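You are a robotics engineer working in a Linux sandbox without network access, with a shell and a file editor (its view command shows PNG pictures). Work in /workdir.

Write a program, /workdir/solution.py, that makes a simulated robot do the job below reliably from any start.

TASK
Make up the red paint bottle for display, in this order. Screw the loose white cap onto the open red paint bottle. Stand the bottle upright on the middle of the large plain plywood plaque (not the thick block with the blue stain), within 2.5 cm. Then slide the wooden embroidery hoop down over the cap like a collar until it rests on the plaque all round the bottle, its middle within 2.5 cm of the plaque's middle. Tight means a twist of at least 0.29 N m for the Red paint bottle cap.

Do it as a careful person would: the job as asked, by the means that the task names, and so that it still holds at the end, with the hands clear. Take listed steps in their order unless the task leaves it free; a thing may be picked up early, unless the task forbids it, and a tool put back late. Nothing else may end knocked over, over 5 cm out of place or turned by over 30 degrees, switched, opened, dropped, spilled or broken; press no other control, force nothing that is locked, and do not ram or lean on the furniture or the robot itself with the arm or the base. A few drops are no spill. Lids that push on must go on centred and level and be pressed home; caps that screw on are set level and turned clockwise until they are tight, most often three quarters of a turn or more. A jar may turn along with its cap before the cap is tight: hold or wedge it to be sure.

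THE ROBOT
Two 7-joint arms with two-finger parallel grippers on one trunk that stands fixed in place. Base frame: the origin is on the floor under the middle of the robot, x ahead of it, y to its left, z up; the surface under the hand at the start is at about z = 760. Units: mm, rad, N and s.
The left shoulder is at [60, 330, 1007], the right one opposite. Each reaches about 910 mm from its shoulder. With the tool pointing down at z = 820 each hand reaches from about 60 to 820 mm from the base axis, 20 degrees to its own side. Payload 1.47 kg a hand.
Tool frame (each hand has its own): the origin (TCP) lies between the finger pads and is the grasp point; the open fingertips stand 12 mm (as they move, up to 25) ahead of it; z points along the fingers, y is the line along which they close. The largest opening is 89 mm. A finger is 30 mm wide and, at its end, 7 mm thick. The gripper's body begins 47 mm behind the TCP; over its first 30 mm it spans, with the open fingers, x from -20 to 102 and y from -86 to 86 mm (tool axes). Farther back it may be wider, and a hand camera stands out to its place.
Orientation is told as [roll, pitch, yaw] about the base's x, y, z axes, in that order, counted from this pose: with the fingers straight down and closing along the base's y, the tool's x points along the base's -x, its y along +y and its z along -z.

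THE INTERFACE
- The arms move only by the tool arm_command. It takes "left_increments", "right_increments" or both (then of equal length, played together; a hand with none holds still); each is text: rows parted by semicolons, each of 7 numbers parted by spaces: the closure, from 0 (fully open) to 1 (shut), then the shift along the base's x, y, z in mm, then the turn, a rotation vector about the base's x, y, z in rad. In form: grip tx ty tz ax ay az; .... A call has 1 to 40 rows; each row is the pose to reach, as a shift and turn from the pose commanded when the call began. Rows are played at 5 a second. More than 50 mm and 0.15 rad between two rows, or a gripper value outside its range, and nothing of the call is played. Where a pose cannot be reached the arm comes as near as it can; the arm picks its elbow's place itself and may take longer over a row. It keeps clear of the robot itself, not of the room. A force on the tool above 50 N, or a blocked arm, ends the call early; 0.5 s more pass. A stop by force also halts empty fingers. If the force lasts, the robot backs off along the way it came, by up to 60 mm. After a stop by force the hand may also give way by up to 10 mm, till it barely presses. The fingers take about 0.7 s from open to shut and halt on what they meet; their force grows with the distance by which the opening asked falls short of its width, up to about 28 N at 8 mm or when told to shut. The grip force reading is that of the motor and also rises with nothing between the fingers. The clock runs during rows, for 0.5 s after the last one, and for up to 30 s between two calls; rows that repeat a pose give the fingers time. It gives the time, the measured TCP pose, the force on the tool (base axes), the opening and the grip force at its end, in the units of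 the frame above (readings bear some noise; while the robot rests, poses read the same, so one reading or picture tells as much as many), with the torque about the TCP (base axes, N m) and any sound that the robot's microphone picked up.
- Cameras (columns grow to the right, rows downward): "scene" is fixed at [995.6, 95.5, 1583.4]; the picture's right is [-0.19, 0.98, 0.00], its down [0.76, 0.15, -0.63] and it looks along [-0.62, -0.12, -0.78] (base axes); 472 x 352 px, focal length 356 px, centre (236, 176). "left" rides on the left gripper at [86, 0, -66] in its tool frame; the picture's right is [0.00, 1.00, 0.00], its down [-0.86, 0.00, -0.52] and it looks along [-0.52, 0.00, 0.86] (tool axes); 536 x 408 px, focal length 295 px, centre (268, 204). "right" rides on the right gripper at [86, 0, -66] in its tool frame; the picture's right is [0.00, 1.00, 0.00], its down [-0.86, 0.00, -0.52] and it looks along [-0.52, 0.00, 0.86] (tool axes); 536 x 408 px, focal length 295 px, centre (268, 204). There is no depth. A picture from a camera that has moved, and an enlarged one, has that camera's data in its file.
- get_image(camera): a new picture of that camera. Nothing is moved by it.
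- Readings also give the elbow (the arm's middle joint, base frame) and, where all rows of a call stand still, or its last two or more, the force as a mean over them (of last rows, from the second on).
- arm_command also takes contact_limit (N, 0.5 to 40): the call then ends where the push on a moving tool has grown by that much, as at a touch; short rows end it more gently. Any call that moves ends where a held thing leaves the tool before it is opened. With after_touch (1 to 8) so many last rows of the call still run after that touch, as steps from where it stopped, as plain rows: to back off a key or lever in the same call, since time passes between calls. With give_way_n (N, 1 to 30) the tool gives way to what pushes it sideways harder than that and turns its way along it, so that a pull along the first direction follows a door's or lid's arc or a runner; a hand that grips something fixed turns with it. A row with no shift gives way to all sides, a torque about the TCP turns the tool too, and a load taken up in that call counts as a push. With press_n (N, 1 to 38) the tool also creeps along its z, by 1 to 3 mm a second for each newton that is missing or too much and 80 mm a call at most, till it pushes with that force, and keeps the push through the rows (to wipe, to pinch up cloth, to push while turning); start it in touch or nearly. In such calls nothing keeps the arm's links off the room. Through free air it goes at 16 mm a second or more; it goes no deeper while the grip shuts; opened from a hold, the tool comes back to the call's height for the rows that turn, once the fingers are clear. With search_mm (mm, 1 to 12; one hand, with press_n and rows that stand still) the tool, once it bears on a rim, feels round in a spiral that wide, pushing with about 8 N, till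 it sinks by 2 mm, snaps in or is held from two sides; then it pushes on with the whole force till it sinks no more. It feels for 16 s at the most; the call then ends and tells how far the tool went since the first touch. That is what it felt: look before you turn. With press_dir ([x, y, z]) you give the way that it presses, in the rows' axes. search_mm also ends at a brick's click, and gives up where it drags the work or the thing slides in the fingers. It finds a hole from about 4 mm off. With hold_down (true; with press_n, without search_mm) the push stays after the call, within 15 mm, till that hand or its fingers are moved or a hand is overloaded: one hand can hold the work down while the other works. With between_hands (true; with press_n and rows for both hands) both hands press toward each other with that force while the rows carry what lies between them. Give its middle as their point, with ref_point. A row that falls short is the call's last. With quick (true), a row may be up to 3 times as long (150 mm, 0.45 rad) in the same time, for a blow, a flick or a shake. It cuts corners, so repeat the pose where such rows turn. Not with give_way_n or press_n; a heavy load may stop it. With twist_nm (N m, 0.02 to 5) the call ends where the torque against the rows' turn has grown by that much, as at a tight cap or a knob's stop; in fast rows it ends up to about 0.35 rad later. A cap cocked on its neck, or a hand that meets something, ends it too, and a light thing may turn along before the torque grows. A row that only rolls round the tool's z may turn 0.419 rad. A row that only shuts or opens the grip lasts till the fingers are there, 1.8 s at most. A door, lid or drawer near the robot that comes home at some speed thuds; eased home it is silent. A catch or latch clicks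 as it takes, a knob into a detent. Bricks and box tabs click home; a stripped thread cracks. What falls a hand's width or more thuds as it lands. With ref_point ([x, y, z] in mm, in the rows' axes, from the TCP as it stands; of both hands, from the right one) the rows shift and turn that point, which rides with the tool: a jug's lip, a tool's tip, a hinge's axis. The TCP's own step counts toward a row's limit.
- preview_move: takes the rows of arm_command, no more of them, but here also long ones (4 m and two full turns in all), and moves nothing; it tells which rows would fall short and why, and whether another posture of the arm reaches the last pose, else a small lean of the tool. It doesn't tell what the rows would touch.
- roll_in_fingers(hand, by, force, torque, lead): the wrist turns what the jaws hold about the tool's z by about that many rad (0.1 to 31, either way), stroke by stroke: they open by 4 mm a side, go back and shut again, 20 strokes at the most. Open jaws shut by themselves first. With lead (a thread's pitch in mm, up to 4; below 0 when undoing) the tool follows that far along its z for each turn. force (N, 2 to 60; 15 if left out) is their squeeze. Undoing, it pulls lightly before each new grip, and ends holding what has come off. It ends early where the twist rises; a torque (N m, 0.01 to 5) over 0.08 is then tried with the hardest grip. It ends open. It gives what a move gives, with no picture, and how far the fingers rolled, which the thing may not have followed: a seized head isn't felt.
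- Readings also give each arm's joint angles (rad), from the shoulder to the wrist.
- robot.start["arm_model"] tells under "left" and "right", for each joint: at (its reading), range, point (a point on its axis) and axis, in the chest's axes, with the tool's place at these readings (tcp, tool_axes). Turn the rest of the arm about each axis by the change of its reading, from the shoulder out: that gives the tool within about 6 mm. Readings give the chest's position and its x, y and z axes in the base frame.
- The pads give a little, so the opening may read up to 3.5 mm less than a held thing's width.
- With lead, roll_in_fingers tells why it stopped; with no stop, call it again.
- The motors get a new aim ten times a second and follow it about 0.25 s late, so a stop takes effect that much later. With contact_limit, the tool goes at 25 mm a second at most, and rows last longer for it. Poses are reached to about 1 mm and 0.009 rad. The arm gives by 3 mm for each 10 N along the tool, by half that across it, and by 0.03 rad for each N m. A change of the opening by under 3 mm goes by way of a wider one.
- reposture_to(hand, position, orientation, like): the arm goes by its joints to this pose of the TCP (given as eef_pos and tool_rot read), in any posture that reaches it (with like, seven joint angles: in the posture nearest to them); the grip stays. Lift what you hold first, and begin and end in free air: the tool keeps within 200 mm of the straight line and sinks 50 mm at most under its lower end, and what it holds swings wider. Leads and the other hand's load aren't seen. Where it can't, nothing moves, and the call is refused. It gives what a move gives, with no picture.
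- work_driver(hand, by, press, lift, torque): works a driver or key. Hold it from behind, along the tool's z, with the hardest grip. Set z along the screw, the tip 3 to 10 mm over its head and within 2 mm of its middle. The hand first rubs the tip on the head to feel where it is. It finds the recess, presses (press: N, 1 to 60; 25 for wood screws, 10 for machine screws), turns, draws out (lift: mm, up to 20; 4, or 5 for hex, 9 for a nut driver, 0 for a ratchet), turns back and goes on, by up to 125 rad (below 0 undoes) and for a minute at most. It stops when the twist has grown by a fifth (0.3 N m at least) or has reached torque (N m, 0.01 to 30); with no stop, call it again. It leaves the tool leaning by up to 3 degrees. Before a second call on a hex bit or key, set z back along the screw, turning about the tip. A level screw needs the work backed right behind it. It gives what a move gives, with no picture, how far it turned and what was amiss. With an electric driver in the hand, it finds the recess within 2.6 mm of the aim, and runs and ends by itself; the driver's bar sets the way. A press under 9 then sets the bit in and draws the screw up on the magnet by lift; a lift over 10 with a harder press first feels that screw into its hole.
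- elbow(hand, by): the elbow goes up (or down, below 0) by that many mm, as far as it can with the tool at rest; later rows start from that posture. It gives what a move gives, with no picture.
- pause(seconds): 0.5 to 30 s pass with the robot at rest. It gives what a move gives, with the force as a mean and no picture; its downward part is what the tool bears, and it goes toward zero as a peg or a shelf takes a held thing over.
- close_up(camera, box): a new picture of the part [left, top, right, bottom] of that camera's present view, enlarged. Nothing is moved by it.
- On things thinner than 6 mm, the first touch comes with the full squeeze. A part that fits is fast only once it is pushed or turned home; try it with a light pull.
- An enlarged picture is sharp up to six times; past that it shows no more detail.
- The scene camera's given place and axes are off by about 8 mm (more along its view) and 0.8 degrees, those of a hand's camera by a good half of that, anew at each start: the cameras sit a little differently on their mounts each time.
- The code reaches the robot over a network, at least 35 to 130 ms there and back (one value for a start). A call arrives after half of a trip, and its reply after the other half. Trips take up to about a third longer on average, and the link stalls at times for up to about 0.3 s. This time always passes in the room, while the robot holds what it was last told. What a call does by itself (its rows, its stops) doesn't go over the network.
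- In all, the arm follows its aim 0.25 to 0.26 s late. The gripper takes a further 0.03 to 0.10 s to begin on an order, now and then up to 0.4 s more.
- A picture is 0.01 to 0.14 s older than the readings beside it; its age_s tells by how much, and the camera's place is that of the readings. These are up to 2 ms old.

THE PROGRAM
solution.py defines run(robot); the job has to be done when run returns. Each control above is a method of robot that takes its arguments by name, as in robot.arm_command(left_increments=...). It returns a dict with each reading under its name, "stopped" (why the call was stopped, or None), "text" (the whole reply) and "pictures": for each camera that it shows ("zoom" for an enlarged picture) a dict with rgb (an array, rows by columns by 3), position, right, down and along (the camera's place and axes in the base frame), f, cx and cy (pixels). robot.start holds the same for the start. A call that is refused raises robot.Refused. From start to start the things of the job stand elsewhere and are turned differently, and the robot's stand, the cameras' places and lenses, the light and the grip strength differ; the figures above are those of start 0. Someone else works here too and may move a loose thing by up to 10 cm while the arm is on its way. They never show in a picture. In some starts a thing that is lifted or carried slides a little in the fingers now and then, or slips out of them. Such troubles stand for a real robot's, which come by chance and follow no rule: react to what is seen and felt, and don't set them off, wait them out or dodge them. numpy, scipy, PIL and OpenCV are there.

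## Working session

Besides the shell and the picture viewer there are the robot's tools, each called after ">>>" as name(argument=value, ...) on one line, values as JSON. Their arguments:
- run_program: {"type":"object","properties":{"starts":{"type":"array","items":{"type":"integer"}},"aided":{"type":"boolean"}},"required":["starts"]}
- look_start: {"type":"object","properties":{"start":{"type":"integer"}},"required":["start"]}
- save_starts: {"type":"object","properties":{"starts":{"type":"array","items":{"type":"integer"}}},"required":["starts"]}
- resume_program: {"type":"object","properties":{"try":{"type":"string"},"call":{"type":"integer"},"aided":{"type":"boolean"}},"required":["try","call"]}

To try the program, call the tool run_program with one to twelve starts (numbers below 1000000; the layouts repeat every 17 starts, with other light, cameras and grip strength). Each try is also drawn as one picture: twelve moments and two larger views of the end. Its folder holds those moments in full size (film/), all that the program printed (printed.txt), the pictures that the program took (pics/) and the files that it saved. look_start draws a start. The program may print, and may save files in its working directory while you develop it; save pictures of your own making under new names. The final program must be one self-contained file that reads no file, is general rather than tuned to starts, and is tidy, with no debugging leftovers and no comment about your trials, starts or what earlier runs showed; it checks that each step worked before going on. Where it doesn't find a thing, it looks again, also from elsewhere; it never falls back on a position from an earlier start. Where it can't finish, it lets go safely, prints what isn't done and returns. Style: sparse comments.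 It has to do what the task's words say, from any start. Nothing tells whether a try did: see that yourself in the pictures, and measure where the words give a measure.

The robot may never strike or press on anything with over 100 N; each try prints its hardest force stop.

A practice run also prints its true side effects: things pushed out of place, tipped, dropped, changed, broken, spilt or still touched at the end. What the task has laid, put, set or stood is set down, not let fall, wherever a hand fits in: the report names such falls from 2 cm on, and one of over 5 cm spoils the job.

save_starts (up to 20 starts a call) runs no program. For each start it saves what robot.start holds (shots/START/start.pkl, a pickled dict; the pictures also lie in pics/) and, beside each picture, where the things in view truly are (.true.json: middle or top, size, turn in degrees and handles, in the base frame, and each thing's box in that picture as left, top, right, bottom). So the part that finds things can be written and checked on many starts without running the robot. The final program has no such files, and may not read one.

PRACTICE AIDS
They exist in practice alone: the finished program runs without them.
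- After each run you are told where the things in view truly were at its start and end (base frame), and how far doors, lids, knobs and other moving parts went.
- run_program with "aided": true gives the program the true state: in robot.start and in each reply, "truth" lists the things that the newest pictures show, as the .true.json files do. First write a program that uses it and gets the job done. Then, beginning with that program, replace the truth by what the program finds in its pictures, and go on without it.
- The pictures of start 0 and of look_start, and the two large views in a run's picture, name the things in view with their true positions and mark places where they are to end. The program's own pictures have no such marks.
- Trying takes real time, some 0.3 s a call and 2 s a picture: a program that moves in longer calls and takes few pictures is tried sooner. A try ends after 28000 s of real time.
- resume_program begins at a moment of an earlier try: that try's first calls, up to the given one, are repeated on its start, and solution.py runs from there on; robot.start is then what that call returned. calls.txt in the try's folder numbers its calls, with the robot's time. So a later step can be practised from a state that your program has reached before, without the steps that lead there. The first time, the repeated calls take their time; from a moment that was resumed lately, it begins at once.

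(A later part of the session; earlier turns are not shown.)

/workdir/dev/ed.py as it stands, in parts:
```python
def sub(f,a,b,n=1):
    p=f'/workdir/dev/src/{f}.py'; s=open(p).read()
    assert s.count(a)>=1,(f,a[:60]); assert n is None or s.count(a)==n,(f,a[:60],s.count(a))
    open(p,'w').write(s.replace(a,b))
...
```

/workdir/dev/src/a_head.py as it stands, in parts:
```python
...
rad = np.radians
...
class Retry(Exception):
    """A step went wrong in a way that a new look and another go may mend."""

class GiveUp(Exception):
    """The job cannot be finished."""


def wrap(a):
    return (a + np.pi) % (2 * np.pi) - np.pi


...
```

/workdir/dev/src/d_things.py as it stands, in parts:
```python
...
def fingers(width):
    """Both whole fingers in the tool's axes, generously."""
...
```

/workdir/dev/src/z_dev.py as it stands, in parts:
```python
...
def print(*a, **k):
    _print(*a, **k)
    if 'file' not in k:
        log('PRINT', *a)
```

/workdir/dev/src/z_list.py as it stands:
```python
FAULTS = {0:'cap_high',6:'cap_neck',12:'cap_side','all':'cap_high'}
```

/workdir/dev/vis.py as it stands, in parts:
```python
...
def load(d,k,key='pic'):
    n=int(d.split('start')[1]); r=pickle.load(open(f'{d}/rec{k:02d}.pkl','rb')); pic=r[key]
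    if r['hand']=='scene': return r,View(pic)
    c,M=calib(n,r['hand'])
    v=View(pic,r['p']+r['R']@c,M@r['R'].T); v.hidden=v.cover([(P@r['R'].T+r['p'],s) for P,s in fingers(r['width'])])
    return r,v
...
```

```bash
cd /workdir; sed -n 1,350p dev/src/f_job.py
```

```text
LEAN, SIDE_LEAN, SIDE_HEIGHT = rad(45), rad(78), 46.0
CAP_GRIP, STROKE, STANDOFF, CROSSING = 27.0, 0.6, 130.0, CAPPED_H + 26
WIDTHS = {"bottle": 2 * BOTTLE_R - 0.5, "cap": 2 * CAP_R + 0.4, "hoop": 2 * TUBE_R}
SPARE = {"bottle": 26.0, "cap": 22.0, "hoop": 22.0}
OUTWARD, CROSSWISE = (0, -15, 15, -30, 30, -50, 50), (-80, 80, -100, 100, -60, 60)
CENTRED = {"bottle": 12.0, "hoop": 9.0}

# inside: the thing's middle in the tool's axes. facing: a lying thing's axis from the hand's azimuth.
Grip = namedtuple("Grip", "tilt end_tilt inside facing")
Move = namedtuple("Move", "cost hand grip begin end q")
Capping = namedtuple("Capping", "cost azimuth q_left pick q_right")


def grips(thing, tipping=False):
    """The ways to take a thing, to carry it as it is or to tip it a quarter turn toward upright."""
    def low(tilt, end_tilt, facing=None, side=0):
        height = (RADII[thing.kind] if thing.lying else MIDDLES[thing.kind]) - 0.7
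        depth = {"bottle": 9, "cap": 4, "hoop": 3}[thing.kind] if tilt else height
        x = np.sign(tilt) * ((height - depth * np.cos(tilt)) / abs(np.sin(tilt)) - 15) if tilt else 0
        return Grip(tilt, end_tilt, np.array([x, side * HOOP_R, tip_reach(WIDTHS[thing.kind]) - depth]), facing)

    if tipping:
        return ([low(rad(55), rad(-35), np.pi), low(rad(-35), rad(55), 0.0)] if thing.lying
                else [low(rad(55), rad(-35))])
    if thing.kind == "bottle" and thing.upright:
        return [Grip(LEAN, LEAN, np.array([0.0, 0.0, 6.0]), None)]
    return [low(tilt, tilt, facing, side) for tilt in (LEAN, 0.0)
            for facing in ((0.0, np.pi) if thing.lying else (None,))
            for side in ((1, -1) if thing.kind == "hoop" else (0,))]


def grip_pose(middle, grip, azimuth, tilt):
    R = aim(azimuth, tilt)
    return middle - R @ grip.inside, R


def on_clasp(hoop, grip, R):
    return hoop.kind == "hoop" and abs(wrap(bearing(-R[:, 1] * grip.inside[1]) - hoop.yaw)) < rad(30)


def side_pose(bottle, azimuth):
    return bottle.p - 10 * heading(azimuth) + SIDE_HEIGHT * UP, aim(azimuth, SIDE_LEAN)


class Planner:
    """Chooses hands, directions and free spots."""

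    def __init__(self, eyes):
        self.eyes, self.things, (self.left, self.right) = eyes, eyes.things, eyes.hands
        self.failures = []

    def obstacles(self, kind):
        """What a hand that takes this thing must not touch, and what it had better keep off."""
        others = [thing.balls for name, thing in self.things.items() if name not in (kind, "plaque")]
        return np.vstack(others), np.vstack([self.eyes.clutter, self.things["plaque"].balls])

    def crowding(self, poses, width, obstacles, clutter):
        balls = np.vstack([hand_balls(p, R, width) for p, R in poses])
        room = gap(balls, obstacles)
        if room < 2:
            return np.inf
        return max(0, 22 - room) / 5 + min(max(0, 5 - gap(balls[balls[:, 2] < TABLE + 60], clutter)) / 10, 1.5)

    def reluctance(self, kind, hand, azimuth):
        return 0.5 * sum(abs(wrap(azimuth - a)) < rad(10) for k, h, a in self.failures if (k, h) == (kind, hand))

    def move(self, thing, goal, lift=30, tipping=False):
        """The best way to take a thing so that its middle comes to the goal, or None."""
        kind, (obstacles, clutter) = thing.kind, self.obstacles(thing.kind)
        tall = self.things["bottle"].balls if kind != "bottle" else np.zeros((0, 4))
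        width, moves = WIDTHS[kind] + SPARE[kind], []
        for hand in (self.left, self.right):
            arm = hand.arm
            for grip in grips(thing, tipping):
                ends = []
                for swing in rad([] if tipping else CROSSWISE if thing.lying else OUTWARD):
                    end = bearing(goal - arm.shoulder) + swing
                    p, R = grip_pose(goal, grip, end, grip.end_tilt)
                    strain = arm.follow(arm.posture(p, R), [(p + lift * UP, R)])[1]
                    ends.append((strain + 0.3 * abs(swing) + 0.5 * (grip.tilt == 0) + self.reluctance(kind, hand, end)
                                 + self.crowding([(p, R)], width - 8, tall, clutter[:0]) / 2, end))
                swings = rad(np.arange(-180, 180, 20) if tipping else np.arange(-100, 101, 20))
                begins = (bearing(thing.middle - arm.shoulder) + swings if grip.facing is None
                          else [bearing(thing.axis) - grip.facing])
                for begin in begins if tipping or np.isfinite(min(ends)[0]) else ():
                    p, R = grip_pose(thing.middle, grip, begin, grip.tilt)
                    way = [(p - d * R[:, 2], R) for d in (0, 40, 80, STANDOFF)]
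                    if tipping:
                        over, R1 = grip_pose(goal, grip, begin, grip.end_tilt)
                        way += [(over - d * R1[:, 2], R1) for d in (0, 50, 100)]
                    cost = self.crowding(way, width, obstacles, clutter) + self.reluctance(kind, hand, begin)
                    if not np.isfinite(cost) or on_clasp(thing, grip, R):
                        continue
                    q = arm.posture(p, R)
                    cost += arm.follow(q, way[3:4])[1]
                    moves += [Move(cost + extra + 0.2 * abs(wrap(end - begin)), hand, grip, begin, end, q)
                              for extra, end in ([(0, begin)] if tipping else ends)]
        best = None
        for move in sorted((move for move in moves if np.isfinite(move.cost)), key=lambda move: move.cost)[:25]:
            if best is None or move.cost < best.cost:
                p, R = grip_pose(goal, move.grip, move.end, move.grip.end_tilt)
                strain = move.hand.arm.follow(move.q, [(p + 30 * UP, R), (p, R), (p - STANDOFF * R[:, 2], R)])[1]
                if move.cost + strain / 2 < (best.cost if best else np.inf):
                    best = move._replace(cost=move.cost + strain / 2)
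        return best

    def holds(self, bottle):
        """The ways for the left hand to hold this bottle while the right one caps it, the best first."""
        left, right, holds = self.left.arm, self.right.arm, []
        (obstacles, clutter), over = self.obstacles("bottle"), bottle.p + (BOTTLE_H + 15) * UP
        for azimuth in rad(np.arange(-135, -14, 15)):
            p, R = side_pose(bottle, azimuth)
            way = [(p + t * (25 * UP - 70 * heading(azimuth)), R) for t in (0, 0.5, 1)]
            cost = self.crowding(way, OPENING, obstacles, clutter) + self.reluctance("bottle", self.left, azimuth)
            if np.isfinite(cost):
                q_left, q_right = left.posture(p, R), right.posture(over, aim(azimuth))
                cost += left.follow(q_left, [way[2], (way[2][0] + 120 * UP, R)])[1] + 0.5 * abs(azimuth + rad(80))
                cost += right.follow(q_right, [(over, aim(azimuth + s * STROKE)) for s in (1, -1)])[1]
                holds.append(Capping(cost, azimuth, q_left, azimuth, q_right))
        return sorted((hold for hold in holds if np.isfinite(hold.cost)), key=lambda hold: hold.cost)

    def capping(self, holds, cap):
        """The best of these holds together with a way to take the cap from the table, or None."""
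        left, right, bottle, clutter = self.left.arm, self.right.arm, self.things["bottle"], self.obstacles("cap")[1]
        best, grip, over = None, cap.p + CAP_GRIP * UP, bottle.p + (BOTTLE_H + 15) * UP
        for hold in holds[:4]:
            around = np.vstack([bottle.balls, hand_balls(*side_pose(bottle, hold.azimuth), WIDTHS["bottle"]),
                                left.balls(hold.q_left)]) + (0, 0, 0, 8)
            around = np.vstack([around, self.things["hoop"].balls])
            for swing in sorted(rad(np.arange(-160, 161, 20)), key=lambda swing: abs(swing - STROKE)):
                R = aim(hold.azimuth + swing)
                cost = (hold.cost + 0.4 * abs(swing - STROKE) + self.reluctance("cap", self.right, hold.azimuth + swing)
                        + self.crowding([(grip + z * UP, R) for z in (0, 40, 80, STANDOFF)], 52, around, clutter))
                if cost < (best.cost if best else np.inf):
                    q, strain = right.follow(hold.q_right, [(over + 60 * UP, aim(hold.azimuth)),
                                                            (grip + STANDOFF * UP, R), (grip, R)])
                    if cost + strain < (best.cost if best else np.inf):
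                        best = hold._replace(cost=cost + strain, pick=hold.azimuth + swing, q_right=q)
        return best

    def tipping(self, thing):
        height = MIDDLES[thing.kind] if thing.lying else RADII[thing.kind]
        return self.move(thing, self.eyes.floor(thing.middle) + height * UP, tipping=True)

    def lookout(self, spot):
        """A hand with its pose and posture, over empty table, for a close look at this spot; or None."""
        bare = SPOTS[self.eyes.bare]
        for back in (70, 150, 240):
            for hand in sorted((self.left, self.right), key=lambda hand: apart(spot, hand.arm.shoulder)):
                for azimuth in bearing(spot - hand.arm.shoulder) + rad([0, 45, -45, 90, -90]):
                    p, R = at_height(spot - back * heading(azimuth), TABLE + 170), aim(azimuth, LEAN)
                    q = hand.arm.posture(p, R) if (norm((bare - p)[:, :2], axis=1) < 90).sum() > 25 else None
                    if q is not None:
                        return hand, p, R, q
        return None

    def free_spots(self, thing):
        """Shifts that take a thing to empty table within easy reach, the handiest first."""
        clutter, shifts = self.eyes.clutter, []
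        others = np.vstack([other.balls for kind, other in self.things.items() if kind != thing.kind])
        handy = (self.left.arm.shoulder + self.right.arm.shoulder) / 2 + (410, -170 if thing.kind == "cap" else -50, 0)
        spots = SPOTS[self.eyes.bare & (norm((SPOTS - handy)[:, :2], axis=1) < 330)]
        for spot in sorted(spots, key=lambda spot: apart(spot, handy) + 0.6 * apart(spot, thing.p)):
            shift = at_height(spot - thing.middle, TABLE - self.eyes.floor(thing.middle)[2])
            balls = thing.moved(shift).balls
            if (len(shifts) < 15 and norm(shift) > 40 and all(norm(shift - other) > 45 for other in shifts)
                    and gap(balls, clutter) > 15 and gap(balls, others) > (30 if thing.kind == "hoop" else 65)):
                shifts.append(shift)
        return shifts

    def relocation(self, thing, suits=lambda thing: True):
        """A move to a free spot that suits what comes next, with its shift; or None."""
        for shift in self.free_spots(thing):
            move = self.move(thing, thing.middle + shift)
            if move and suits(thing.moved(shift, turn(UP * (move.end - move.begin)))):
                return move, shift
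        return None


class Job:
    def __init__(self, robot):
        self.link = Link(robot)
        self.hands = self.left, self.right = Hand(self.link, "left"), Hand(self.link, "right")
        self.eyes = Eyes(self.link, self.hands)
        self.things, self.plan = self.eyes.things, Planner(self.eyes)
        self.tight, self.placed, self.attempt = False, set(), None

    def other(self, hand):
        return self.right if hand is self.left else self.left

    @property
    def top(self):
        return self.things["plaque"].p + PLAQUE_H * UP

    # Looking

    def survey(self, kinds=KINDS):
        views = self.eyes.all_views()
        for kind in kinds:
            if kind == "cap" and self.things["bottle"].capped:
                self.things.pop("cap", None)
            elif not self.eyes.find(views, kind) or self.doubtful(self.things[kind]):
                self.look_around(kind)
                views = self.eyes.all_views()

    def doubtful(self, thing):
        return (thing.kind == "bottle" and len(self.eyes.bottle_states) > 1
                or not thing.upright and thing.seen_from > CLOSE)

    def look_around(self, kind):
        """Look closely where a thing is thought to be, and at the rest of the table in turn."""
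        spots, visited = list(box((360, 560, 760, 940), (0, -250, 250), (TABLE,))), []
        while spots:
            guess = self.things[kind].p if kind in self.things else spots[0]
            spots.sort(key=lambda spot: apart(spot, guess))
            spot = spots.pop(0) if len(visited) > 12 or any(apart(guess, p) < 50 for p in visited) else guess
            visited.append(spot)
            lookout = self.plan.lookout(spot)
            if lookout:
                hand, p, R, q = lookout
                self.other(hand).park()
                hand.travel(p, R, q)
                if self.eyes.find(self.eyes.all_views(), kind):
                    return self.park()
        raise GiveUp(f"the {kind} is nowhere to be seen")

    def confirm(self, kind, hand, within):
        """Look closely at a thing, which must still be as it was planned for."""
        old = self.things[kind]
        if not self.eyes.locate(self.eyes.close_views(hand)[0], kind):
            self.eyes.doubts.append((kind, old.p))
            raise Retry(f"the {kind} is not where it was")
        new = self.things[kind]
        if apart(new.middle, old.middle) > within or new.axis @ old.axis < 0.85:
            raise Retry(f"the {kind} is not as it was")
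        return new

    def follow_plaque(self, hand):
        """Make sure of the plaque while a hand carries something."""
        if not (self.eyes.locate(self.eyes.close_views(hand)[0], "plaque")
                or self.eyes.find(self.eyes.all_views(), "plaque")):
            raise Retry("the plaque is out of sight")

    # Carrying

    def park(self):
        for hand in sorted(self.hands, key=lambda hand: -hand.p[2]):
            hand.park()

    def carry(self, hand, p, R=None, speed=110.0, **options):
        stopped = hand.move(p, R, speed=speed, spin=0.45, ease=True, **options)
        self.check_load(hand)
        if stopped or norm(p - hand.p) > 6:
            raise Retry(f"the {hand.load.kind} could not be carried on ({stopped or 'out of reach'})")

    def check_load(self, hand):
        self.things[hand.load.kind] = hand.carried
        if not hand.gripping:
            raise Retry(f"the {hand.load.kind} slipped out of the fingers")

    def measure_load(self, hand, *others):
        seen = self.eyes.held(hand, *others)
        self.check_load(hand)
        if not seen or hand.carried.tilt > rad(30):
            raise Retry(f"the {hand.load.kind} sits askew in the fingers")

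    def place_load(self, hand, p, azimuth=None, **options):
        """Bring the load's underside to this point, standing upright; gives the hand's pose for that."""
        thing = hand.carried
        change = turn(levelling(thing.axis) * (thing.tilt > rad(6 if thing.kind == "cap" else 3.5)))
        if azimuth is not None:
            change = turn(UP * wrap(azimuth - hand.azimuth)) @ change
        goal = p + change @ (hand.p - thing.p), change @ hand.R
        self.carry(hand, *goal, **options)
        return goal

    def way(self, hand, p, R, z):
        """Poses at this height on the way to over the given one, each with the room round hand and load."""
        tall, w, way = self.other(hand).balls, turn_between(hand.R, R), []
        if hand.load.kind != "bottle":
            tall = np.vstack([tall, self.things["bottle"].balls])
        for t in np.linspace(0, 1, 17):
            pose = at_height(hand.p + (p - hand.p) * t, z), turn(w * t) @ hand.R
            balls = np.vstack([hand_balls(*pose, hand.width), hand.load.moved(*pose, np.zeros(3)).balls])
            way.append((pose, gap(balls, tall)))
        return way

    def draw_near(self, hand, p, R, lift):
        """Carry the load low over the table as far as the way is free; true where that is all of it."""
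        z = max(hand.origin[0][2] + lift, p[2] + min(lift, 17), hand.p[2])
        poses, rooms = zip(*self.way(hand, p, R, z))
        free = next((k for k, room in enumerate(rooms) if room < min(rooms[0] - 3, 40)), len(rooms))
        self.carry(hand, at_height(hand.p, z))
        if free > 2:
            self.carry(hand, *poses[free - 1])
        return free == len(rooms)

    def haul(self, hand, p, R, lift):
        """Carry the load until it hangs over this pose: low at first, higher where it must be."""
        if not self.draw_near(hand, p, R, lift):
            z = hand.p[2]
            while z < TABLE + 260 and min(room for _, room in self.way(hand, p, R, z)[1:]) < 12:
                z += 8
            self.carry(hand, at_height(hand.p, z))
            self.carry(hand, at_height(p, z), R)

    def pick(self, kind, move):
        hand, grip, begin = move.hand, move.grip, move.begin
        self.attempt = kind, hand, begin
        self.other(hand).park()
        standing, opening = kind == "bottle" and not self.things[kind].lying, WIDTHS[kind] + SPARE[kind]
        hand.open(OPENING if standing else opening)
        p, R = grip_pose(self.things[kind].middle, grip, begin, grip.tilt)
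        hand.travel(p - STANDOFF * R[:, 2], R, move.q)
        for within, back in ((30, 45), (10, 0))[:1 if kind == "cap" else 2]:
            thing = self.confirm(kind, hand, within)
            begin = begin if grip.facing is None else bearing(thing.axis) - grip.facing
            p, R = grip_pose(thing.middle, grip, begin, grip.tilt)
            if on_clasp(thing, grip, R):
                raise Retry("the hoop's clasp is in the way")
            if back:
                hand.go(p - back * R[:, 2], R)
        if standing:
            hand.go(p, R, speed=60)
            hand.open(WIDTHS[kind] + 12)
        else:
            hand.go(p + 16 * UP, R, speed=60)
            hand.settle(p + 16 * UP, R, 1.0)
            if not hand.touch(-30 * UP):
                raise Retry(f"the fingers found nothing to rest on beside the {kind}")
            hand.shift((0.7 + (tip_reach(WIDTHS[kind]) - tip_reach(opening)) * np.cos(grip.tilt)) * UP)
        self.placed.discard(kind)
        if not hand.shut(WIDTHS[kind]):
            raise Retry(f"the fingers did not get hold of the {kind}")
        hand.note_load(thing.moved(R[:, 1] * ((hand.p + R @ grip.inside - thing.middle) @ R[:, 1])))
        return hand

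    def put_down(self, hand, z):
        """Lower the load till it is felt to rest, with the TCP at about this height, and let go."""
        if hand.p[2] > z + 16:
            self.carry(hand, at_height(hand.p, z + 14), speed=60)
        met = hand.touch((z - 22 - hand.p[2]) * UP, 2.5)
        self.check_load(hand)
        if not met:
            raise Retry(f"the {hand.load.kind} found nothing to rest on")
        thing, spare = hand.carried, SPARE[hand.load.kind]
        hand.open(hand.grip_width + 7)
        hand.open(hand.grip_width + 0.7 * spare)
```

```bash
cd /workdir; sed -n 351,700p dev/src/f_job.py
```

```text
        hand.shift(-45 * hand.R[:, 2], speed=60)
        hand.open()
        hand.shift((45 - STANDOFF) * hand.R[:, 2])
        poses = resting(thing.kind, self.eyes.floor(thing.middle), thing.capped)
        self.things[thing.kind] = max(poses, key=lambda pose: pose.axis @ thing.axis)

    def look_at_result(self, kind, hand):
        if not self.eyes.locate(self.eyes.close_views(hand)[0], kind):
            raise Retry(f"the {kind} did not stay where it was put")

    def relocate(self, kind, suits=lambda thing: True, make_room=True):
        """Take a thing to a free spot within easy reach, or else a neighbour that is in the way."""
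        thing = self.things[kind]
        found = self.plan.relocation(thing, suits)
        if found is None:
            for name in set(self.things) - self.placed - {kind, "plaque"} if make_room else ():
                if gap(thing.balls, self.things[name].balls) < 40:
                    return self.relocate(name, make_room=False)
            raise GiveUp(f"no hand can bring the {kind} within easy reach")
        move, shift = found
        path = np.vstack([thing.moved(shift * t).balls for t in np.linspace(0, 1, 12)])
        clear = gap(path, np.vstack(self.plan.obstacles(kind))) > 8
        hand = self.pick(kind, move)
        p, R = grip_pose(thing.middle + shift, move.grip, move.end, move.grip.end_tilt)
        self.haul(hand, p, R, 4 if clear and kind == "bottle" else 28)
        self.put_down(hand, p[2])
        self.look_at_result(kind, hand)

    def tip_up(self, kind):
        """Turn a fallen bottle or cap a quarter turn toward upright."""
        thing, move = self.things[kind], self.plan.tipping(self.things[kind])
        if move is None:
            return self.relocate(kind, self.plan.tipping)
        goal = self.eyes.floor(thing.middle) + (MIDDLES[kind] if thing.lying else RADII[kind]) * UP
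        hand = self.pick(kind, move)
        azimuth, middle = hand.azimuth, at_height(hand.carried.middle, goal[2] + 20)
        self.carry(hand, hand.p + middle - hand.carried.middle)
        for tilt in np.linspace(move.grip.tilt, move.grip.end_tilt, 3)[1:]:
            self.carry(hand, *grip_pose(middle, move.grip, azimuth, tilt))
        hand.origin = hand.p - 20 * UP, hand.R
        self.put_down(hand, hand.p[2] - 20)
        self.look_at_result(kind, hand)

    def let_go(self):
        """Put back what is still held, open the hands and stand clear."""
        for hand in sorted(self.hands, key=lambda hand: -hand.p[2]):
            try:
                if hand.gripping:
                    self.haul(hand, *hand.origin, 20)
                    self.put_down(hand, hand.origin[0][2])
            except Retry:
                if hand.gripping:
                    hand.touch(-150 * UP, 3, 25)
            if hand.p[2] < TABLE + 150:
                hand.open(hand.width + 20)
                hand.shift(15 * UP - 65 * hand.R[:, 2], speed=80)
            hand.open()
            hand.park()

    # Capping

    def hold_bottle(self, azimuth, q):
        hand, back = self.left, 25 * UP - 70 * heading(azimuth)
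        self.attempt = "bottle", hand, azimuth
        hand.open()
        p, R = side_pose(self.things["bottle"], azimuth)
        hand.travel(p + back + 120 * UP, R, q)
        hand.go(side_pose(self.confirm("bottle", hand, 30), azimuth)[0] + back, R)
        p, _ = side_pose(self.confirm("bottle", hand, 10), azimuth)
        hand.go(p + back / 2, R, speed=80)
        if hand.move(p, R, speed=25, contact_limit=4):
            raise Retry("the left hand met something on its way to the bottle")
        bottle = self.confirm("bottle", hand, 8)
        hand.settle(*side_pose(bottle, azimuth), 1.0)
        hand.open(WIDTHS["bottle"] + 10)
        if not hand.shut(WIDTHS["bottle"]):
            raise Retry("the left hand did not get hold of the bottle")
        self.things["bottle"] = bottle.moved(R[:, 1] * ((hand.p - bottle.p) @ R[:, 1]))

    def take_cap(self, cap, R):
        """Come down on a cap from above and grip it."""
        hand, p = self.right, cap.p + CAP_GRIP * UP
        hand.go(p + 22 * UP, R)
        if hand.move(p, R, speed=25, contact_limit=4):
            raise Retry("the right hand met something on its way to the cap")
        hand.settle(p, R)
        if not hand.shut(WIDTHS["cap"]):
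            raise Retry("the right hand did not get hold of the cap")
        hand.note_load(cap.moved(R[:, 1] * ((hand.p - cap.p) @ R[:, 1])))

    def fetch_cap(self, plan):
        """Take the cap from the table and hold it a little above the neck."""
        hand, R = self.right, aim(plan.pick)
        self.attempt = "cap", hand, plan.pick
        hand.open(52)
        hand.travel(self.things["cap"].p + (CAP_GRIP + STANDOFF) * UP, R, plan.q_right)
        self.take_cap(self.confirm("cap", hand, 20), R)
        over, R = self.things["bottle"].p + (BOTTLE_H + CAP_GRIP + 35) * UP, aim(plan.azimuth)
        try:
            self.haul(hand, at_height(over, hand.p[2]), R, 16)
            self.carry(hand, over, R)
            self.place_load(hand, self.confirm("bottle", hand, 8).p + (BOTTLE_H + 9) * UP, speed=60)
        finally:
            self.eyes.bottle_states = (0.0, LOOSE_H)

    def retake_cap(self, plan):
        """Grip a cap that sits loose on the neck."""
        hand, R = self.right, aim(plan.azimuth)
        hand.open(52)
        hand.travel(self.things["bottle"].p + (BOTTLE_H + 90) * UP, R, plan.q_right)
        self.take_cap(self.cap_on_neck(self.right, self.left), R)

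    def cap_on_neck(self, *hands):
        cap = Thing("cap", self.things["bottle"].p + (BOTTLE_H - 6) * UP)
        views, (x, y, _) = self.eyes.close_views(*hands), np.eye(3)
        freedom = motions(("shift", 3 * UP), ("turn", rad(4) * x), ("turn", rad(4) * y), ("shift", x), ("shift", y))
        shift, R, support, _ = fit(views, [view.hidden for view in views], cap.pieces, cap.middle, freedom)
        if support < 0.35:
            raise Retry("the cap is not on the neck")
        return cap.moved(shift, R)

    def seat_cap(self):
        """Let the cap down over the neck until it sits on the thread."""
        hand, neck = self.right, self.things["bottle"].p + BOTTLE_H * UP
        for _ in range(3):
            if hand.carried.p[2] < neck[2] - 3:
                return
            if hand.carried.p[2] < neck[2] + 6 and hand.touch((neck[2] + 8 - hand.carried.p[2]) * UP, 6):
                return self.check_load(hand)
            self.measure_load(hand, self.left)
            hand.settle(*self.place_load(hand, neck + 4 * UP, speed=40), 0.5)
            hand.touch(-16 * UP, 4)
            self.check_load(hand)
            if hand.carried.p[2] > neck[2] - 3:
                hand.play([(1.0, (0, 0, 0), (0, 0, 0))] * 2, press_n=5, search_mm=4)
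                self.check_load(hand)
        if hand.carried.p[2] > neck[2] - 3:
            raise Retry("the cap did not go over the neck")

    def regrip(self, p, azimuth):
        """Let go of the cap and take it again at this pose."""
        hand = self.right
        d, w = p - hand.p, turn_between(hand.R, aim(azimuth))
        loose, n = 1 - (WIDTHS["cap"] + 9) / OPENING, int(norm(w) / 0.14) + 1
        rows = [(loose, (0, 0, 0), (0, 0, 0))] * 2
        rows += [(loose, d * k / n, w * k / n) for k in range(1, n + 1)] + [(loose, d, w)]
        hand.play(rows + [(1.0, d, w)] * 3)
        if abs(hand.width - WIDTHS["cap"]) > 3.5:
            raise Retry("the cap is not on the neck")

    def screw_cap(self, azimuth):
        hand, seat, turned = self.right, self.right.carried.p, 0.0
        hand.load = None

        def angle():
            return wrap(bearing(hand.R[:, 0]) - azimuth)

        def stroke(by, **options):
            nonlocal turned
            before = angle()
            stopped = hand.shift(-UP * PITCH * by / (2 * np.pi), -UP * by, **options)
            turned += before - angle()
            return stopped

        def tighten():
            twists = [0.0]
            while twists[-1] < TWIST_AIM and angle() > -STROKE:
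                stroke(np.clip((TWIST_AIM - twists[-1]) / 3, 0.04, 0.08), hold=3)
                twists.append(float(hand.reading("ft_torque")[2] - self.left.reading("ft_torque")[2]) / 2)
            return twists[-1] >= TWIST_AIM or np.median(twists[-5:]) > TIGHT + 0.03

        snug = stroke(STROKE, press_n=4, twist_nm=0.2, ref_point=(seat - hand.p).tolist())
        for _ in range(20):
            z = max(seat[2] - PITCH * turned / (2 * np.pi), self.things["bottle"].p[2] + CAPPED_H - CAP_H)
            self.regrip(at_height(self.things["bottle"].p, z + CAP_GRIP), azimuth + STROKE)
            if snug and tighten():
                return
            snug = not snug and stroke(2 * STROKE, spin=0.5, twist_nm=0.2)
        raise Retry("the cap turns without getting tight")

    def cap_bottle(self):
        bottle = self.things["bottle"]
        holds = self.plan.holds(bottle)
        if not holds:
            return self.relocate("bottle", self.plan.holds)
        plan = holds[0] if bottle.capped else self.plan.capping(holds, self.things["cap"])
        if plan is None:
            return self.relocate("cap", lambda cap: self.plan.capping(holds, cap))
        self.right.park()
        self.hold_bottle(plan.azimuth, plan.q_left)
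        if bottle.capped:
            self.retake_cap(plan)
        else:
            self.fetch_cap(plan)
        self.seat_cap()
        self.screw_cap(plan.azimuth)
        self.right.open(50)
        self.right.shift(70 * UP, speed=80)
        cap = self.cap_on_neck(self.right, self.left)
        if cap.p[2] - bottle.p[2] > CAPPED_H - CAP_H + 3 or cap.tilt > rad(9):
            raise Retry("the cap is not down on its seat")
        self.tight, self.eyes.bottle_states = True, (CAPPED_H,)
        self.things["bottle"] = Thing("bottle", self.things["bottle"].p, capped=CAPPED_H)
        self.things.pop("cap", None)
        self.right.rise(TABLE + 250)
        self.left.open()
        self.left.shift(25 * UP - 70 * heading(plan.azimuth), speed=100)
        self.left.rise(TABLE + 190)

    # Making up the display

    def check_placing(self, kind, hand):
        """Look at what has been set on the plaque; it counts if it rests level near its middle."""
        view = self.eyes.close_views(hand)[0]
        if not (self.eyes.locate(view, kind) and self.eyes.locate(view, "plaque")):
            raise Retry(f"the {kind} did not stay on the plaque")
        thing = self.things[kind]
        if apart(thing.p, self.top) < CENTRED[kind] and thing.tilt < rad(4):
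            self.placed.add(kind)

    def stand_bottle(self):
        move = self.plan.move(self.things["bottle"], self.top + MIDDLES["bottle"] * UP)
        if move is None:
            return self.relocate("bottle")
        hand = self.pick("bottle", move)
        for _ in range(3):
            p, R = grip_pose(self.top + MIDDLES["bottle"] * UP, move.grip, move.end, LEAN)
            self.haul(hand, p - 95 * heading(move.end), R, 17)
            self.follow_plaque(hand)
            self.measure_load(hand)
            self.place_load(hand, self.top + 17 * UP)
            plaque = self.eyes.track(self.eyes.close_views(hand)[0], self.things["plaque"])
            if plaque and apart(plaque.p, self.top) < 4:
                break
        else:
            raise Retry("the plaque does not stay in its place")
        self.measure_load(hand)
        self.place_load(hand, self.top + 10 * UP, speed=60)
        self.put_down(hand, hand.p[2] - 10)
        self.check_placing("bottle", hand)

    def collar(self):
        move = self.plan.move(self.things["hoop"], self.top + TUBE_R * UP, CROSSING)
        if move is None:
            return self.relocate("hoop")
        hand = self.pick("hoop", move)

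        def hover(spot, height, **options):
            self.measure_load(hand)
            self.place_load(hand, at_height(spot, self.top[2] + height), **options)

        if apart(hand.carried.p, self.things["bottle"].p) < HOOP_R - BOTTLE_R:
            self.carry(hand, hand.p + 20 * UP, speed=60)
        else:
            self.draw_near(hand, *grip_pose(self.top + TUBE_R * UP, move.grip, move.end, LEAN), 30)
            hover(hand.carried.p, CROSSING)
            hover(self.top, CROSSING, azimuth=move.end)
            self.follow_plaque(hand)
            if apart(hand.carried.p, self.top) > 6:
                hover(self.top, CROSSING)
            views = self.eyes.close_views(hand, self.other(hand))
            if not (any(self.eyes.locate(view, "bottle") for view in views) and self.in_place("bottle")):
                raise Retry("the bottle is no longer on the middle of the plaque")
        hover(self.top, 16, speed=50)
        hover(self.top, 9, speed=50)
        self.put_down(hand, hand.p[2] - 9)
        self.check_placing("hoop", hand)

    def in_place(self, kind):
        thing = self.things[kind]
        return kind in self.placed and thing.upright and apart(thing.p, self.top) < 20

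    def step(self):
        """Do the next thing that is still to be done; false once there is none."""
        bottle, hoop = self.things["bottle"], self.things["hoop"]
        if not self.in_place("bottle") and (apart(hoop.p, self.top) < HOOP_R + 45 and self.tight
                                            or apart(hoop.p, bottle.middle) < HOOP_R + BOTTLE_R):
            self.relocate("hoop")
        elif not bottle.upright:
            self.tip_up("bottle")
        elif not self.tight:
            if bottle.capped or self.things["cap"].upright:
                self.cap_bottle()
            else:
                self.tip_up("cap")
        elif not self.in_place("bottle"):
            self.placed.discard("hoop")
            self.stand_bottle()
        elif not self.in_place("hoop"):
            self.collar()
        else:
            self.park()
            self.survey(("bottle", "hoop"))
            if not (self.in_place("bottle") and self.in_place("hoop")):
                raise Retry("the display has shifted")
            return False
        return True

    def undone(self):
        steps = (("screwing on the cap", self.tight), ("standing the bottle on the plaque", "bottle" in self.placed),
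                 ("laying the hoop round it", "hoop" in self.placed))
        return ", ".join(name for name, done in steps if not done) or "the last check"

    def do(self):
        self.survey()
        troubled = False
        for _ in range(30):
            try:
                if troubled:
                    self.let_go()
                    self.survey()
                    troubled = False
                if not self.step():
                    return
            except Retry as trouble:
                print(f"Trouble: {trouble}.")
                self.plan.failures += [self.attempt] if self.attempt else []
                troubled, self.attempt = True, None
        raise GiveUp("too many goes have failed")


def run(robot):
    job = Job(robot)
    try:
        job.do()
        print("The bottle is capped, stands on the plaque and wears the hoop.")
    except (GiveUp, Retry) as reason:
        print(f"Stopped because {reason}. Not done: {job.undone()}.")
        try:
            job.let_go()
        except Retry as trouble:
            print(f"The hands are not clear: {trouble}.")
```

```bash
cd /workdir; ls runs | tail -8; cat dev/src/z_exp.py; for d in runs/013_*; do echo == $d; ls $d | head -8; done; grep -v "fit\|locate" runs/013_start12/log.txt | cut -c1-210 | head -70
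```

```text
011_start16
011_start7
011_start9
012_start12
012_start6
013_start12
013_start15
013_start6


def run(robot):
    job = Job(robot)
    job.survey()
    out = []
    for k in range(12):
        try:
            hoop = job.things['hoop']
            move = job.plan.move(hoop, hoop.middle)
            hand = job.pick('hoop', move)
            p, R = hand.p, hand.R
            w0 = hand.width
            job.carry(hand, p + 30 * UP)
            job.carry(hand, p + (0, 0, 110))
            job.measure_load(hand)
            out.append(f"ok{np.degrees(hand.carried.tilt):.0f}")
            job.carry(hand, p + 20 * UP)
            job.put_down(hand, p[2])
            job.look_at_result('hoop', hand)
        except Retry as t:
            out.append(str(t)[9:20])
            job.let_go()
            job.survey()
    print(out)
== runs/013_start12
calls.txt
film
film.png
log.txt
pics
printed.txt
solution.py
v001.pkl
== runs/013_start15
calls.txt
film
film.png
log.txt
pics
printed.txt
solution.py
v001.pkl
== runs/013_start6
calls.txt
film
film.png
log.txt
pics
printed.txt
solution.py
v001.pkl
   0.0 #  0  survey
   1.1 #  4    search = <bottle [591.4  36.5 802. ] tilt0 yaw0 ERR[ 0.4  1.5 -1. ] T0> bottle
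   1.1 #  4   find = True <bottle [587.9  34.4 802. ] tilt0 yaw0 ERR[-3.1 -0.6 -1. ] T0>
   1.1 #  4    search = <plaque [714.8  94.7 764.5] tilt0 yaw132 ERR[-4.2  5.7  0.5] T0> plaque
   1.1 #  4   find = True <plaque [715.6  93.6 764.5] tilt0 yaw129 ERR[-3.4  4.6  0.5] T0>
   1.1 #  4    search = <hoop [590.  312.1 764.9] tilt0 yaw0 ERR[-3.   4.3 -0.1] T0 dyaw-4> hoop
   1.1 #  4   find = True <hoop [589.8 310.9 764.9] tilt0 yaw2 ERR[-3.2  3.1 -0.1] T0 dyaw-2>
   1.1 #  4    search = <cap [ 617.5 -198.5  767. ] tilt0 yaw0 ERR[-2.5  1.5  0. ] T0> cap
   1.1 #  4   find = True <cap [ 617.5 -198.5  767. ] tilt0 yaw0 ERR[-2.5  1.5  0. ] T0>
   1.1 #  4  move = Move(0.45 right tilt45 [-12.1  59.6  21.5] 70->65) hoop
   1.1 #  4  pick hoop Move(0.45 right tilt45 [-12.1  59.6  21.5] 70->65)
  21.9 #  8   confirm hoop right 30
  24.6 # 11   confirm hoop right 10
  30.0 # 15     ! arm_command right stopped in row 10 (right hand): the force on the tool changed by as much as [535.6 323.4 788. ] [ 0.4 -0.1  0.8] []
  32.0 # 17   shut = True (10.30,[535.7 323.3 789. ])
  36.0 # 21  held = True <hoop [594.2 311.3 874.9] tilt1 yaw3 ERR[ 0.1  0.6 -1.1] T0 dyaw-3>
  38.4 # 22  put_down right 789.00
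  41.4 # 24     ! arm_command right stopped in row 8 (right hand): the force on the tool changed by as much as  [536.5 323.  789. ] [ 0.5 -0.2  0. ] []
  49.1 # 31  move = Move(0.44 right tilt45 [-12.1  59.6  21.5] 70->65) hoop
  49.1 # 31  pick hoop Move(0.44 right tilt45 [-12.1  59.6  21.5] 70->65)
  55.4 # 35   confirm hoop right 30
  58.2 # 38   confirm hoop right 10
  65.2 # 44     ! arm_command right stopped in row 10 (right hand): the force on the tool changed by as much as [536.8 324.  788.2] [ 0.3 -0.5  0.5] []
  67.3 # 46   shut = True (10.00,[536.5 324.2 789. ])
  68.5 # 47  let_go
  69.4 # 48     ! arm_command left stopped in row 2 (right hand): the held thing left the tool; the commanded  [ 430.   430.3 1099.6] [-0.1  0.   0.1] []
  78.4 # 53  survey
  79.5 # 57   find = True <bottle [589.3  30.2 802. ] tilt0 yaw0 ERR[-1.7 -4.8 -1. ] T0>
  79.5 # 57   find = True <plaque [718.2  83.8 764.5] tilt0 yaw128 ERR[-0.8 -5.2  0.5] T0>
  79.5 # 57   find = True <hoop [590.9 307.6 764.9] tilt0 yaw7 ERR[-1.1 -4.1 -0.1] T0 dyaw2>
  79.5 # 57   find = True <cap [ 623.  -200.6  767. ] tilt0 yaw0 ERR[ 3.  -0.6  0. ] T0>
  79.5 # 57  move = Move(0.45 right tilt45 [-12.1  59.6  21.5] 70->65) hoop
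  79.5 # 57  pick hoop Move(0.45 right tilt45 [-12.1  59.6  21.5] 70->65)
  87.4 # 60   confirm hoop right 30
  90.1 # 63   confirm hoop right 10
  96.1 # 68     ! arm_command right stopped in row 10 (right hand): the force on the tool changed by as much as [534.8 326.3 788.1] [ 0.7 -0.6  0.5] []
  98.3 # 70   shut = True (9.80,[534.2 326.2 789.2])
 102.4 # 74  held = True <hoop [592.8 312.9 874.1] tilt1 yaw7 ERR[ 0.7  1.3 -0.9] T0 dyaw1>
 104.8 # 75  put_down right 789.20
 108.0 # 77     ! arm_command right stopped in row 9 (right hand): the force on the tool changed by as much as  [534.8 326.3 789.2] [-0.3  0.1  1. ] []
 115.9 # 84  move = Move(0.44 right tilt45 [-12.1  59.6  21.5] 70->65) hoop
 115.9 # 84  pick hoop Move(0.44 right tilt45 [-12.1  59.6  21.5] 70->65)
 122.1 # 88   confirm hoop right 30
 124.7 # 91   confirm hoop right 10
 130.1 # 95     ! arm_command right stopped in row 9 (right hand): the force on the tool changed by as much as  [534.1 326.4 788.1] [ 0.  -0.3  0. ] []
 132.2 # 97   shut = True (10.30,[533.9 326.5 789.3])
 136.3 #101  held = True <hoop [592.3 313.3 874.6] tilt1 yaw8 ERR[ 0.3  0.6 -0.4] T0 dyaw2>
 138.7 #102  put_down right 789.30
 141.8 #104     ! arm_command right stopped in row 8 (right hand): the force on the tool changed by as much as  [534.  326.4 789.2] [-0.1  0.9  0.6] []
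 149.9 #111  move = Move(0.44 right tilt45 [-12.1  59.6  21.5] 70->65) hoop
 149.9 #111  pick hoop Move(0.44 right tilt45 [-12.1  59.6  21.5] 70->65)
 156.1 #115   confirm hoop right 30
 158.9 #118   confirm hoop right 10
 164.1 #122     ! arm_command right stopped in row 9 (right hand): the force on the tool changed by as much as  [533.9 326.  788.1] [-0.4  0.1  0.5] []
 166.2 #124   shut = True (10.10,[534.  326.1 788.9])
 170.3 #128  held = True <hoop [592.  314.  874.4] tilt1 yaw7 ERR[ 1.   1.3 -0.6] T0 dyaw1>
 172.7 #129  put_down right 788.90
 175.7 #131     ! arm_command right stopped in row 8 (right hand): the force on the tool changed by as much as  [534.5 326.6 788.9] [ 0.4 -0.7  0.9] []
 183.2 #138  move = Move(0.44 right tilt45 [-12.1  59.6  21.5] 70->65) hoop
 183.2 #138  pick hoop Move(0.44 right tilt45 [-12.1  59.6  21.5] 70->65)
 189.4 #142   confirm hoop right 30
 192.2 #145   confirm hoop right 10
 197.6 #149     ! arm_command right stopped in row 10 (right hand): the force on the tool changed by as much as [534.1 326.8 788. ] [0.6 0.1 1.1] []
 199.9 #151   shut = True (10.10,[533.7 326.4 789.1])
 202.9 #153  let_go
 203.7 #154     ! arm_command left stopped in row 1 (right hand): the held thing left the tool; the commanded  [ 430.   430.3 1099.6] [0.6 0.3 0.2] []
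 211.0 #158  survey
 212.1 #162   find = True <bottle [589.4  28.6 802. ] tilt0 yaw0 ERR[-1.6 -6.4 -1. ] T0>
 212.1 #162   find = True <plaque [718.   83.  764.5] tilt0 yaw128 ERR[-1.  -6.   0.5] T0>
 212.1 #162   find = True <hoop [569.  329.3 764.9] tilt0 yaw-2 ERR[-2.  -3.8 -0.1] T0 dyaw-2>
```

```bash
cd /workdir; sed -n '44,52p;150,156p' runs/013_start12/calls.txt | cut -c1-400; echo; for s in 12 6; do grep -n "shut =\|let_go\|left the tool\|held = " runs/013_start$s/log.txt | cut -c1-170; echo; done
```

```text
44 65.2 s arm_command
45 65.9 s arm_command
46 67.3 s arm_command
47 68.5 s arm_command
48 69.4 s arm_command
49 70.8 s arm_command
50 72.5 s arm_command
51 74.1 s arm_command
52 75.3 s arm_command
150 198.5 s arm_command
151 199.9 s arm_command
152 201.1 s arm_command
153 202.9 s arm_command
154 203.7 s arm_command
155 205.1 s arm_command
156 206.9 s arm_command

28:  32.0 # 17   shut = True (10.30,[535.7 323.3 789. ])
30:  36.0 # 21  held = True <hoop [594.2 311.3 874.9] tilt1 yaw3 ERR[ 0.1  0.6 -1.1] T0 dyaw-3>
44:  67.3 # 46   shut = True (10.00,[536.5 324.2 789. ])
45:  68.5 # 47  let_go
46:  69.4 # 48     ! arm_command left stopped in row 2 (right hand): the held thing left the tool; the commanded  [ 430.   430.3 1099.6] [-0.1  0.   0.1] []
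71:  98.3 # 70   shut = True (9.80,[534.2 326.2 789.2])
73: 102.4 # 74  held = True <hoop [592.8 312.9 874.1] tilt1 yaw7 ERR[ 0.7  1.3 -0.9] T0 dyaw1>
87: 132.2 # 97   shut = True (10.30,[533.9 326.5 789.3])
89: 136.3 #101  held = True <hoop [592.3 313.3 874.6] tilt1 yaw8 ERR[ 0.3  0.6 -0.4] T0 dyaw2>
103: 166.2 #124   shut = True (10.10,[534.  326.1 788.9])
105: 170.3 #128  held = True <hoop [592.  314.  874.4] tilt1 yaw7 ERR[ 1.   1.3 -0.6] T0 dyaw1>
119: 199.9 #151   shut = True (10.10,[533.7 326.4 789.1])
120: 202.9 #153  let_go
121: 203.7 #154     ! arm_command left stopped in row 1 (right hand): the held thing left the tool; the commanded  [ 430.   430.3 1099.6] [0.6 0.3 0.2] []
146: 232.0 #175   shut = True (10.10,[511.7 345.4 788.7])
147: 233.2 #176  let_go
148: 234.2 #177     ! arm_command left stopped in row 2 (right hand): the held thing left the tool; the commanded  [ 430.   430.3 1099.6] [-0.7 -0.7  0.3] []
173: 262.0 #199   shut = True (10.00,[509.2 345.  789.2])
174: 265.1 #201  let_go
175: 266.0 #202     ! arm_command left stopped in row 2 (right hand): the held thing left the tool; the commanded  [ 430.   430.3 1099.6] [ 0.4 -0.4 -0.5] []
200: 292.8 #223   shut = True (10.50,[607.  284.9 788.9])
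202: 297.1 #227  held = True <hoop [563.5 327.6 873.7] tilt2 yaw-3 ERR[ 0.5  1.5 -1.3] T0 dyaw-1>
216: 328.4 #251   shut = True (10.50,[608.5 283.6 789.4])
217: 329.6 #252  let_go
218: 330.5 #253     ! arm_command left stopped in row 2 (right hand): the held thing left the tool; the commanded  [ 430.   430.3 1099.6] [ 0.6 -0.3 -0.2] []
243: 360.0 #275   shut = True (10.10,[610.5 282.8 789.2])
245: 364.1 #279  held = True <hoop [567.1 324.7 873.1] tilt2 yaw-3 ERR[ 0.1  1.7 -1.9] T0 dyaw-2>
259: 395.8 #304   shut = True (10.50,[611.3 282.2 788.7])
261: 400.1 #308  held = True <hoop [568.1 325.2 873.8] tilt2 yaw-3 ERR[ 0.1  1.1 -1.2] T0 dyaw-1>
263: 403.7 #310     ! arm_command right stopped in row 1 (right hand): the held thing left the tool; the commanded  [610.7 281.8 802.2] [-0.5  0.9 -0.5] []
264: 403.7 #310  let_go

28:  34.2 # 19   shut = True (12.40,[507.3  92.9 785.3])
30:  38.2 # 23  held = True <hoop [461.6 130.6 871.3] tilt1 yaw73 ERR[-1.5 -0.6 -3.7] T0 dyaw1>
44:  66.7 # 47   shut = True (12.30,[508.   93.4 785.8])
46:  70.7 # 51  held = True <hoop [462.9 130.9 872.8] tilt1 yaw72 ERR[-2.2 -0.3 -4.2] T0 dyaw0>
60: 100.8 # 74   shut = True (12.40,[506.1  92.5 785.1])
62: 104.8 # 78  held = True <hoop [462.8 130.6 868.9] tilt1 yaw73 ERR[-1.4 -0.6 -4.1] T0 dyaw-1>
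76: 134.4 #102   shut = True (11.80,[503.9  92.1 785.8])
78: 138.4 #106  held = True <hoop [458.2 129.5 870.4] tilt1 yaw73 ERR[-2.  -0.6 -4.6] T0 dyaw-2>
92: 169.5 #129   shut = True (12.10,[503.2  89.4 785.3])
94: 173.5 #133  held = True <hoop [458.  129.3 871.1] tilt1 yaw73 ERR[-2.3 -0.8 -3.9] T0 dyaw-3>
108: 204.0 #157   shut = True (12.20,[503.1  85.8 785.9])
110: 208.0 #161  held = True <hoop [458.7 123.  872.5] tilt1 yaw77 ERR[-1.6 -0.1 -3.5] T0 dyaw0>
124: 239.6 #186   shut = True (11.70,[504.5  85.3 785.9])
125: 240.8 #187  let_go
126: 241.7 #188     ! arm_command left stopped in row 2 (right hand): the held thing left the tool; the commanded  [ 430.1  429.9 1100.3] [-0.3 -0.2  0.2] []
151: 270.3 #211   shut = True (12.10,[508.8  78.8 786.2])
153: 274.3 #215  held = True <hoop [461.7 117.2 868.1] tilt2 yaw78 ERR[-1.6  0.1 -2.9] T0 dyaw2>
167: 304.5 #239   shut = True (12.40,[508.3  76.4 786.1])
168: 305.8 #240  let_go
169: 306.8 #241     ! arm_command left stopped in row 2 (right hand): the held thing left the tool; the commanded  [ 430.1  429.9 1100.3] [ 0.5 -0.5 -0.5] []
194: 335.3 #265   shut = True (12.50,[510.1  71.9 785.8])
196: 339.3 #269  held = True <hoop [465.8 112.  871.2] tilt1 yaw77 ERR[-1.6 -0.1 -3.8] T0 dyaw-2>
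210: 369.9 #295   shut = True (12.40,[512.6  69.8 785.9])
212: 373.8 #299  held = True <hoop [468.6 108.7 869.9] tilt0 yaw77 ERR[-1.8 -0.4 -3.1] T0 dyaw-2>
226: 403.6 #324   shut = True (12.30,[514.7  70.  786. ])
227: 404.8 #325  let_go
228: 405.6 #326     ! arm_command left stopped in row 2 (right hand): the held thing left the tool; the commanded  [ 430.1  429.9 1100.3] [-0.5 -0.7 -1.1] []
```

```bash
cd /workdir; cat dev/ed.py dev/build.sh dev/fb.sh dev/lg.sh; python - <<'E'
import sys; sys.path.insert(0,'dev')
from ed import *
f='dev/src/f_job.py'
import inspect; print(inspect.signature(sub))
E
```

```text
def sub(f,a,b,n=1):
    p=f'/workdir/dev/src/{f}.py'; s=open(p).read()
    assert s.count(a)>=1,(f,a[:60]); assert n is None or s.count(a)==n,(f,a[:60],s.count(a))
    open(p,'w').write(s.replace(a,b))
def block(f,a,b,new):
    p=f'/workdir/dev/src/{f}.py'; s=open(p).read(); i=s.index(a); j=s.index(b,i+1) if b else len(s)
    open(p,'w').write(s[:i]+new+s[j:])
#!/bin/bash
# build.sh [extra dev parts...]
cd /workdir/dev/src; cat a_head.py b_arm.py c_view.py d_things.py e_eyes.py f_job.py "$@" > /workdir/solution.py
#!/bin/bash
# fb.sh "{0:'cap_high',...}"
cd /workdir; echo "FAULTS = $1" > dev/src/z_list.py; dev/build.sh z_dev.py z_list.py z_fault.py
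#!/bin/bash
# lg.sh run before after : context round troubles
for d in runs/$1*; do echo "== $d"; grep -B${2:-8} -A${3:-0} "PRINT Trouble\|PRINT Stopped" $d/log.txt | cut -c1-175; done
(f, a, b, n=1)
```

```bash
cd /workdir; python - <<'E'
import sys; sys.path.insert(0,'dev')
from ed import *
sub('a_head','''class GiveUp(Exception):''','''class Slip(Retry):
    """The load has left the fingers."""


class GiveUp(Exception):''')
sub('f_job','''raise Retry(f"the {hand.load.kind} slipped out of the fingers")''','''raise Slip(f"the {hand.load.kind} slipped out of the fingers")''')
sub('f_job','''        return 0.5 * sum(abs(wrap(azimuth - a)) < rad(10) for k, h, a in self.failures if (k, h) == (kind, hand))''',
'''        return sum(weight for k, h, a, weight in self.failures
                   if (k, h) == (kind, hand) and abs(wrap(azimuth - a)) < rad(10))''')
sub('f_job','''                self.plan.failures += [self.attempt] if self.attempt else []
''','''                if self.attempt:
                    self.plan.failures.append((*self.attempt, 0.1 if isinstance(trouble, Slip) else 0.5))
''')
sub('f_job','for _ in range(30):\n            try:','for _ in range(MOST_STEPS):\n            try:')
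sub('f_job','CENTRED = {"bottle": 12.0, "hoop": 9.0}\n','CENTRED = {"bottle": 12.0, "hoop": 9.0}\nMOST_STEPS = 50\n')
E
dev/fb.sh "{11:None,14:None,2:'cap_neck',5:'cap_high_tilt',1:'cocked10'}"
```

```text
(no output)
```

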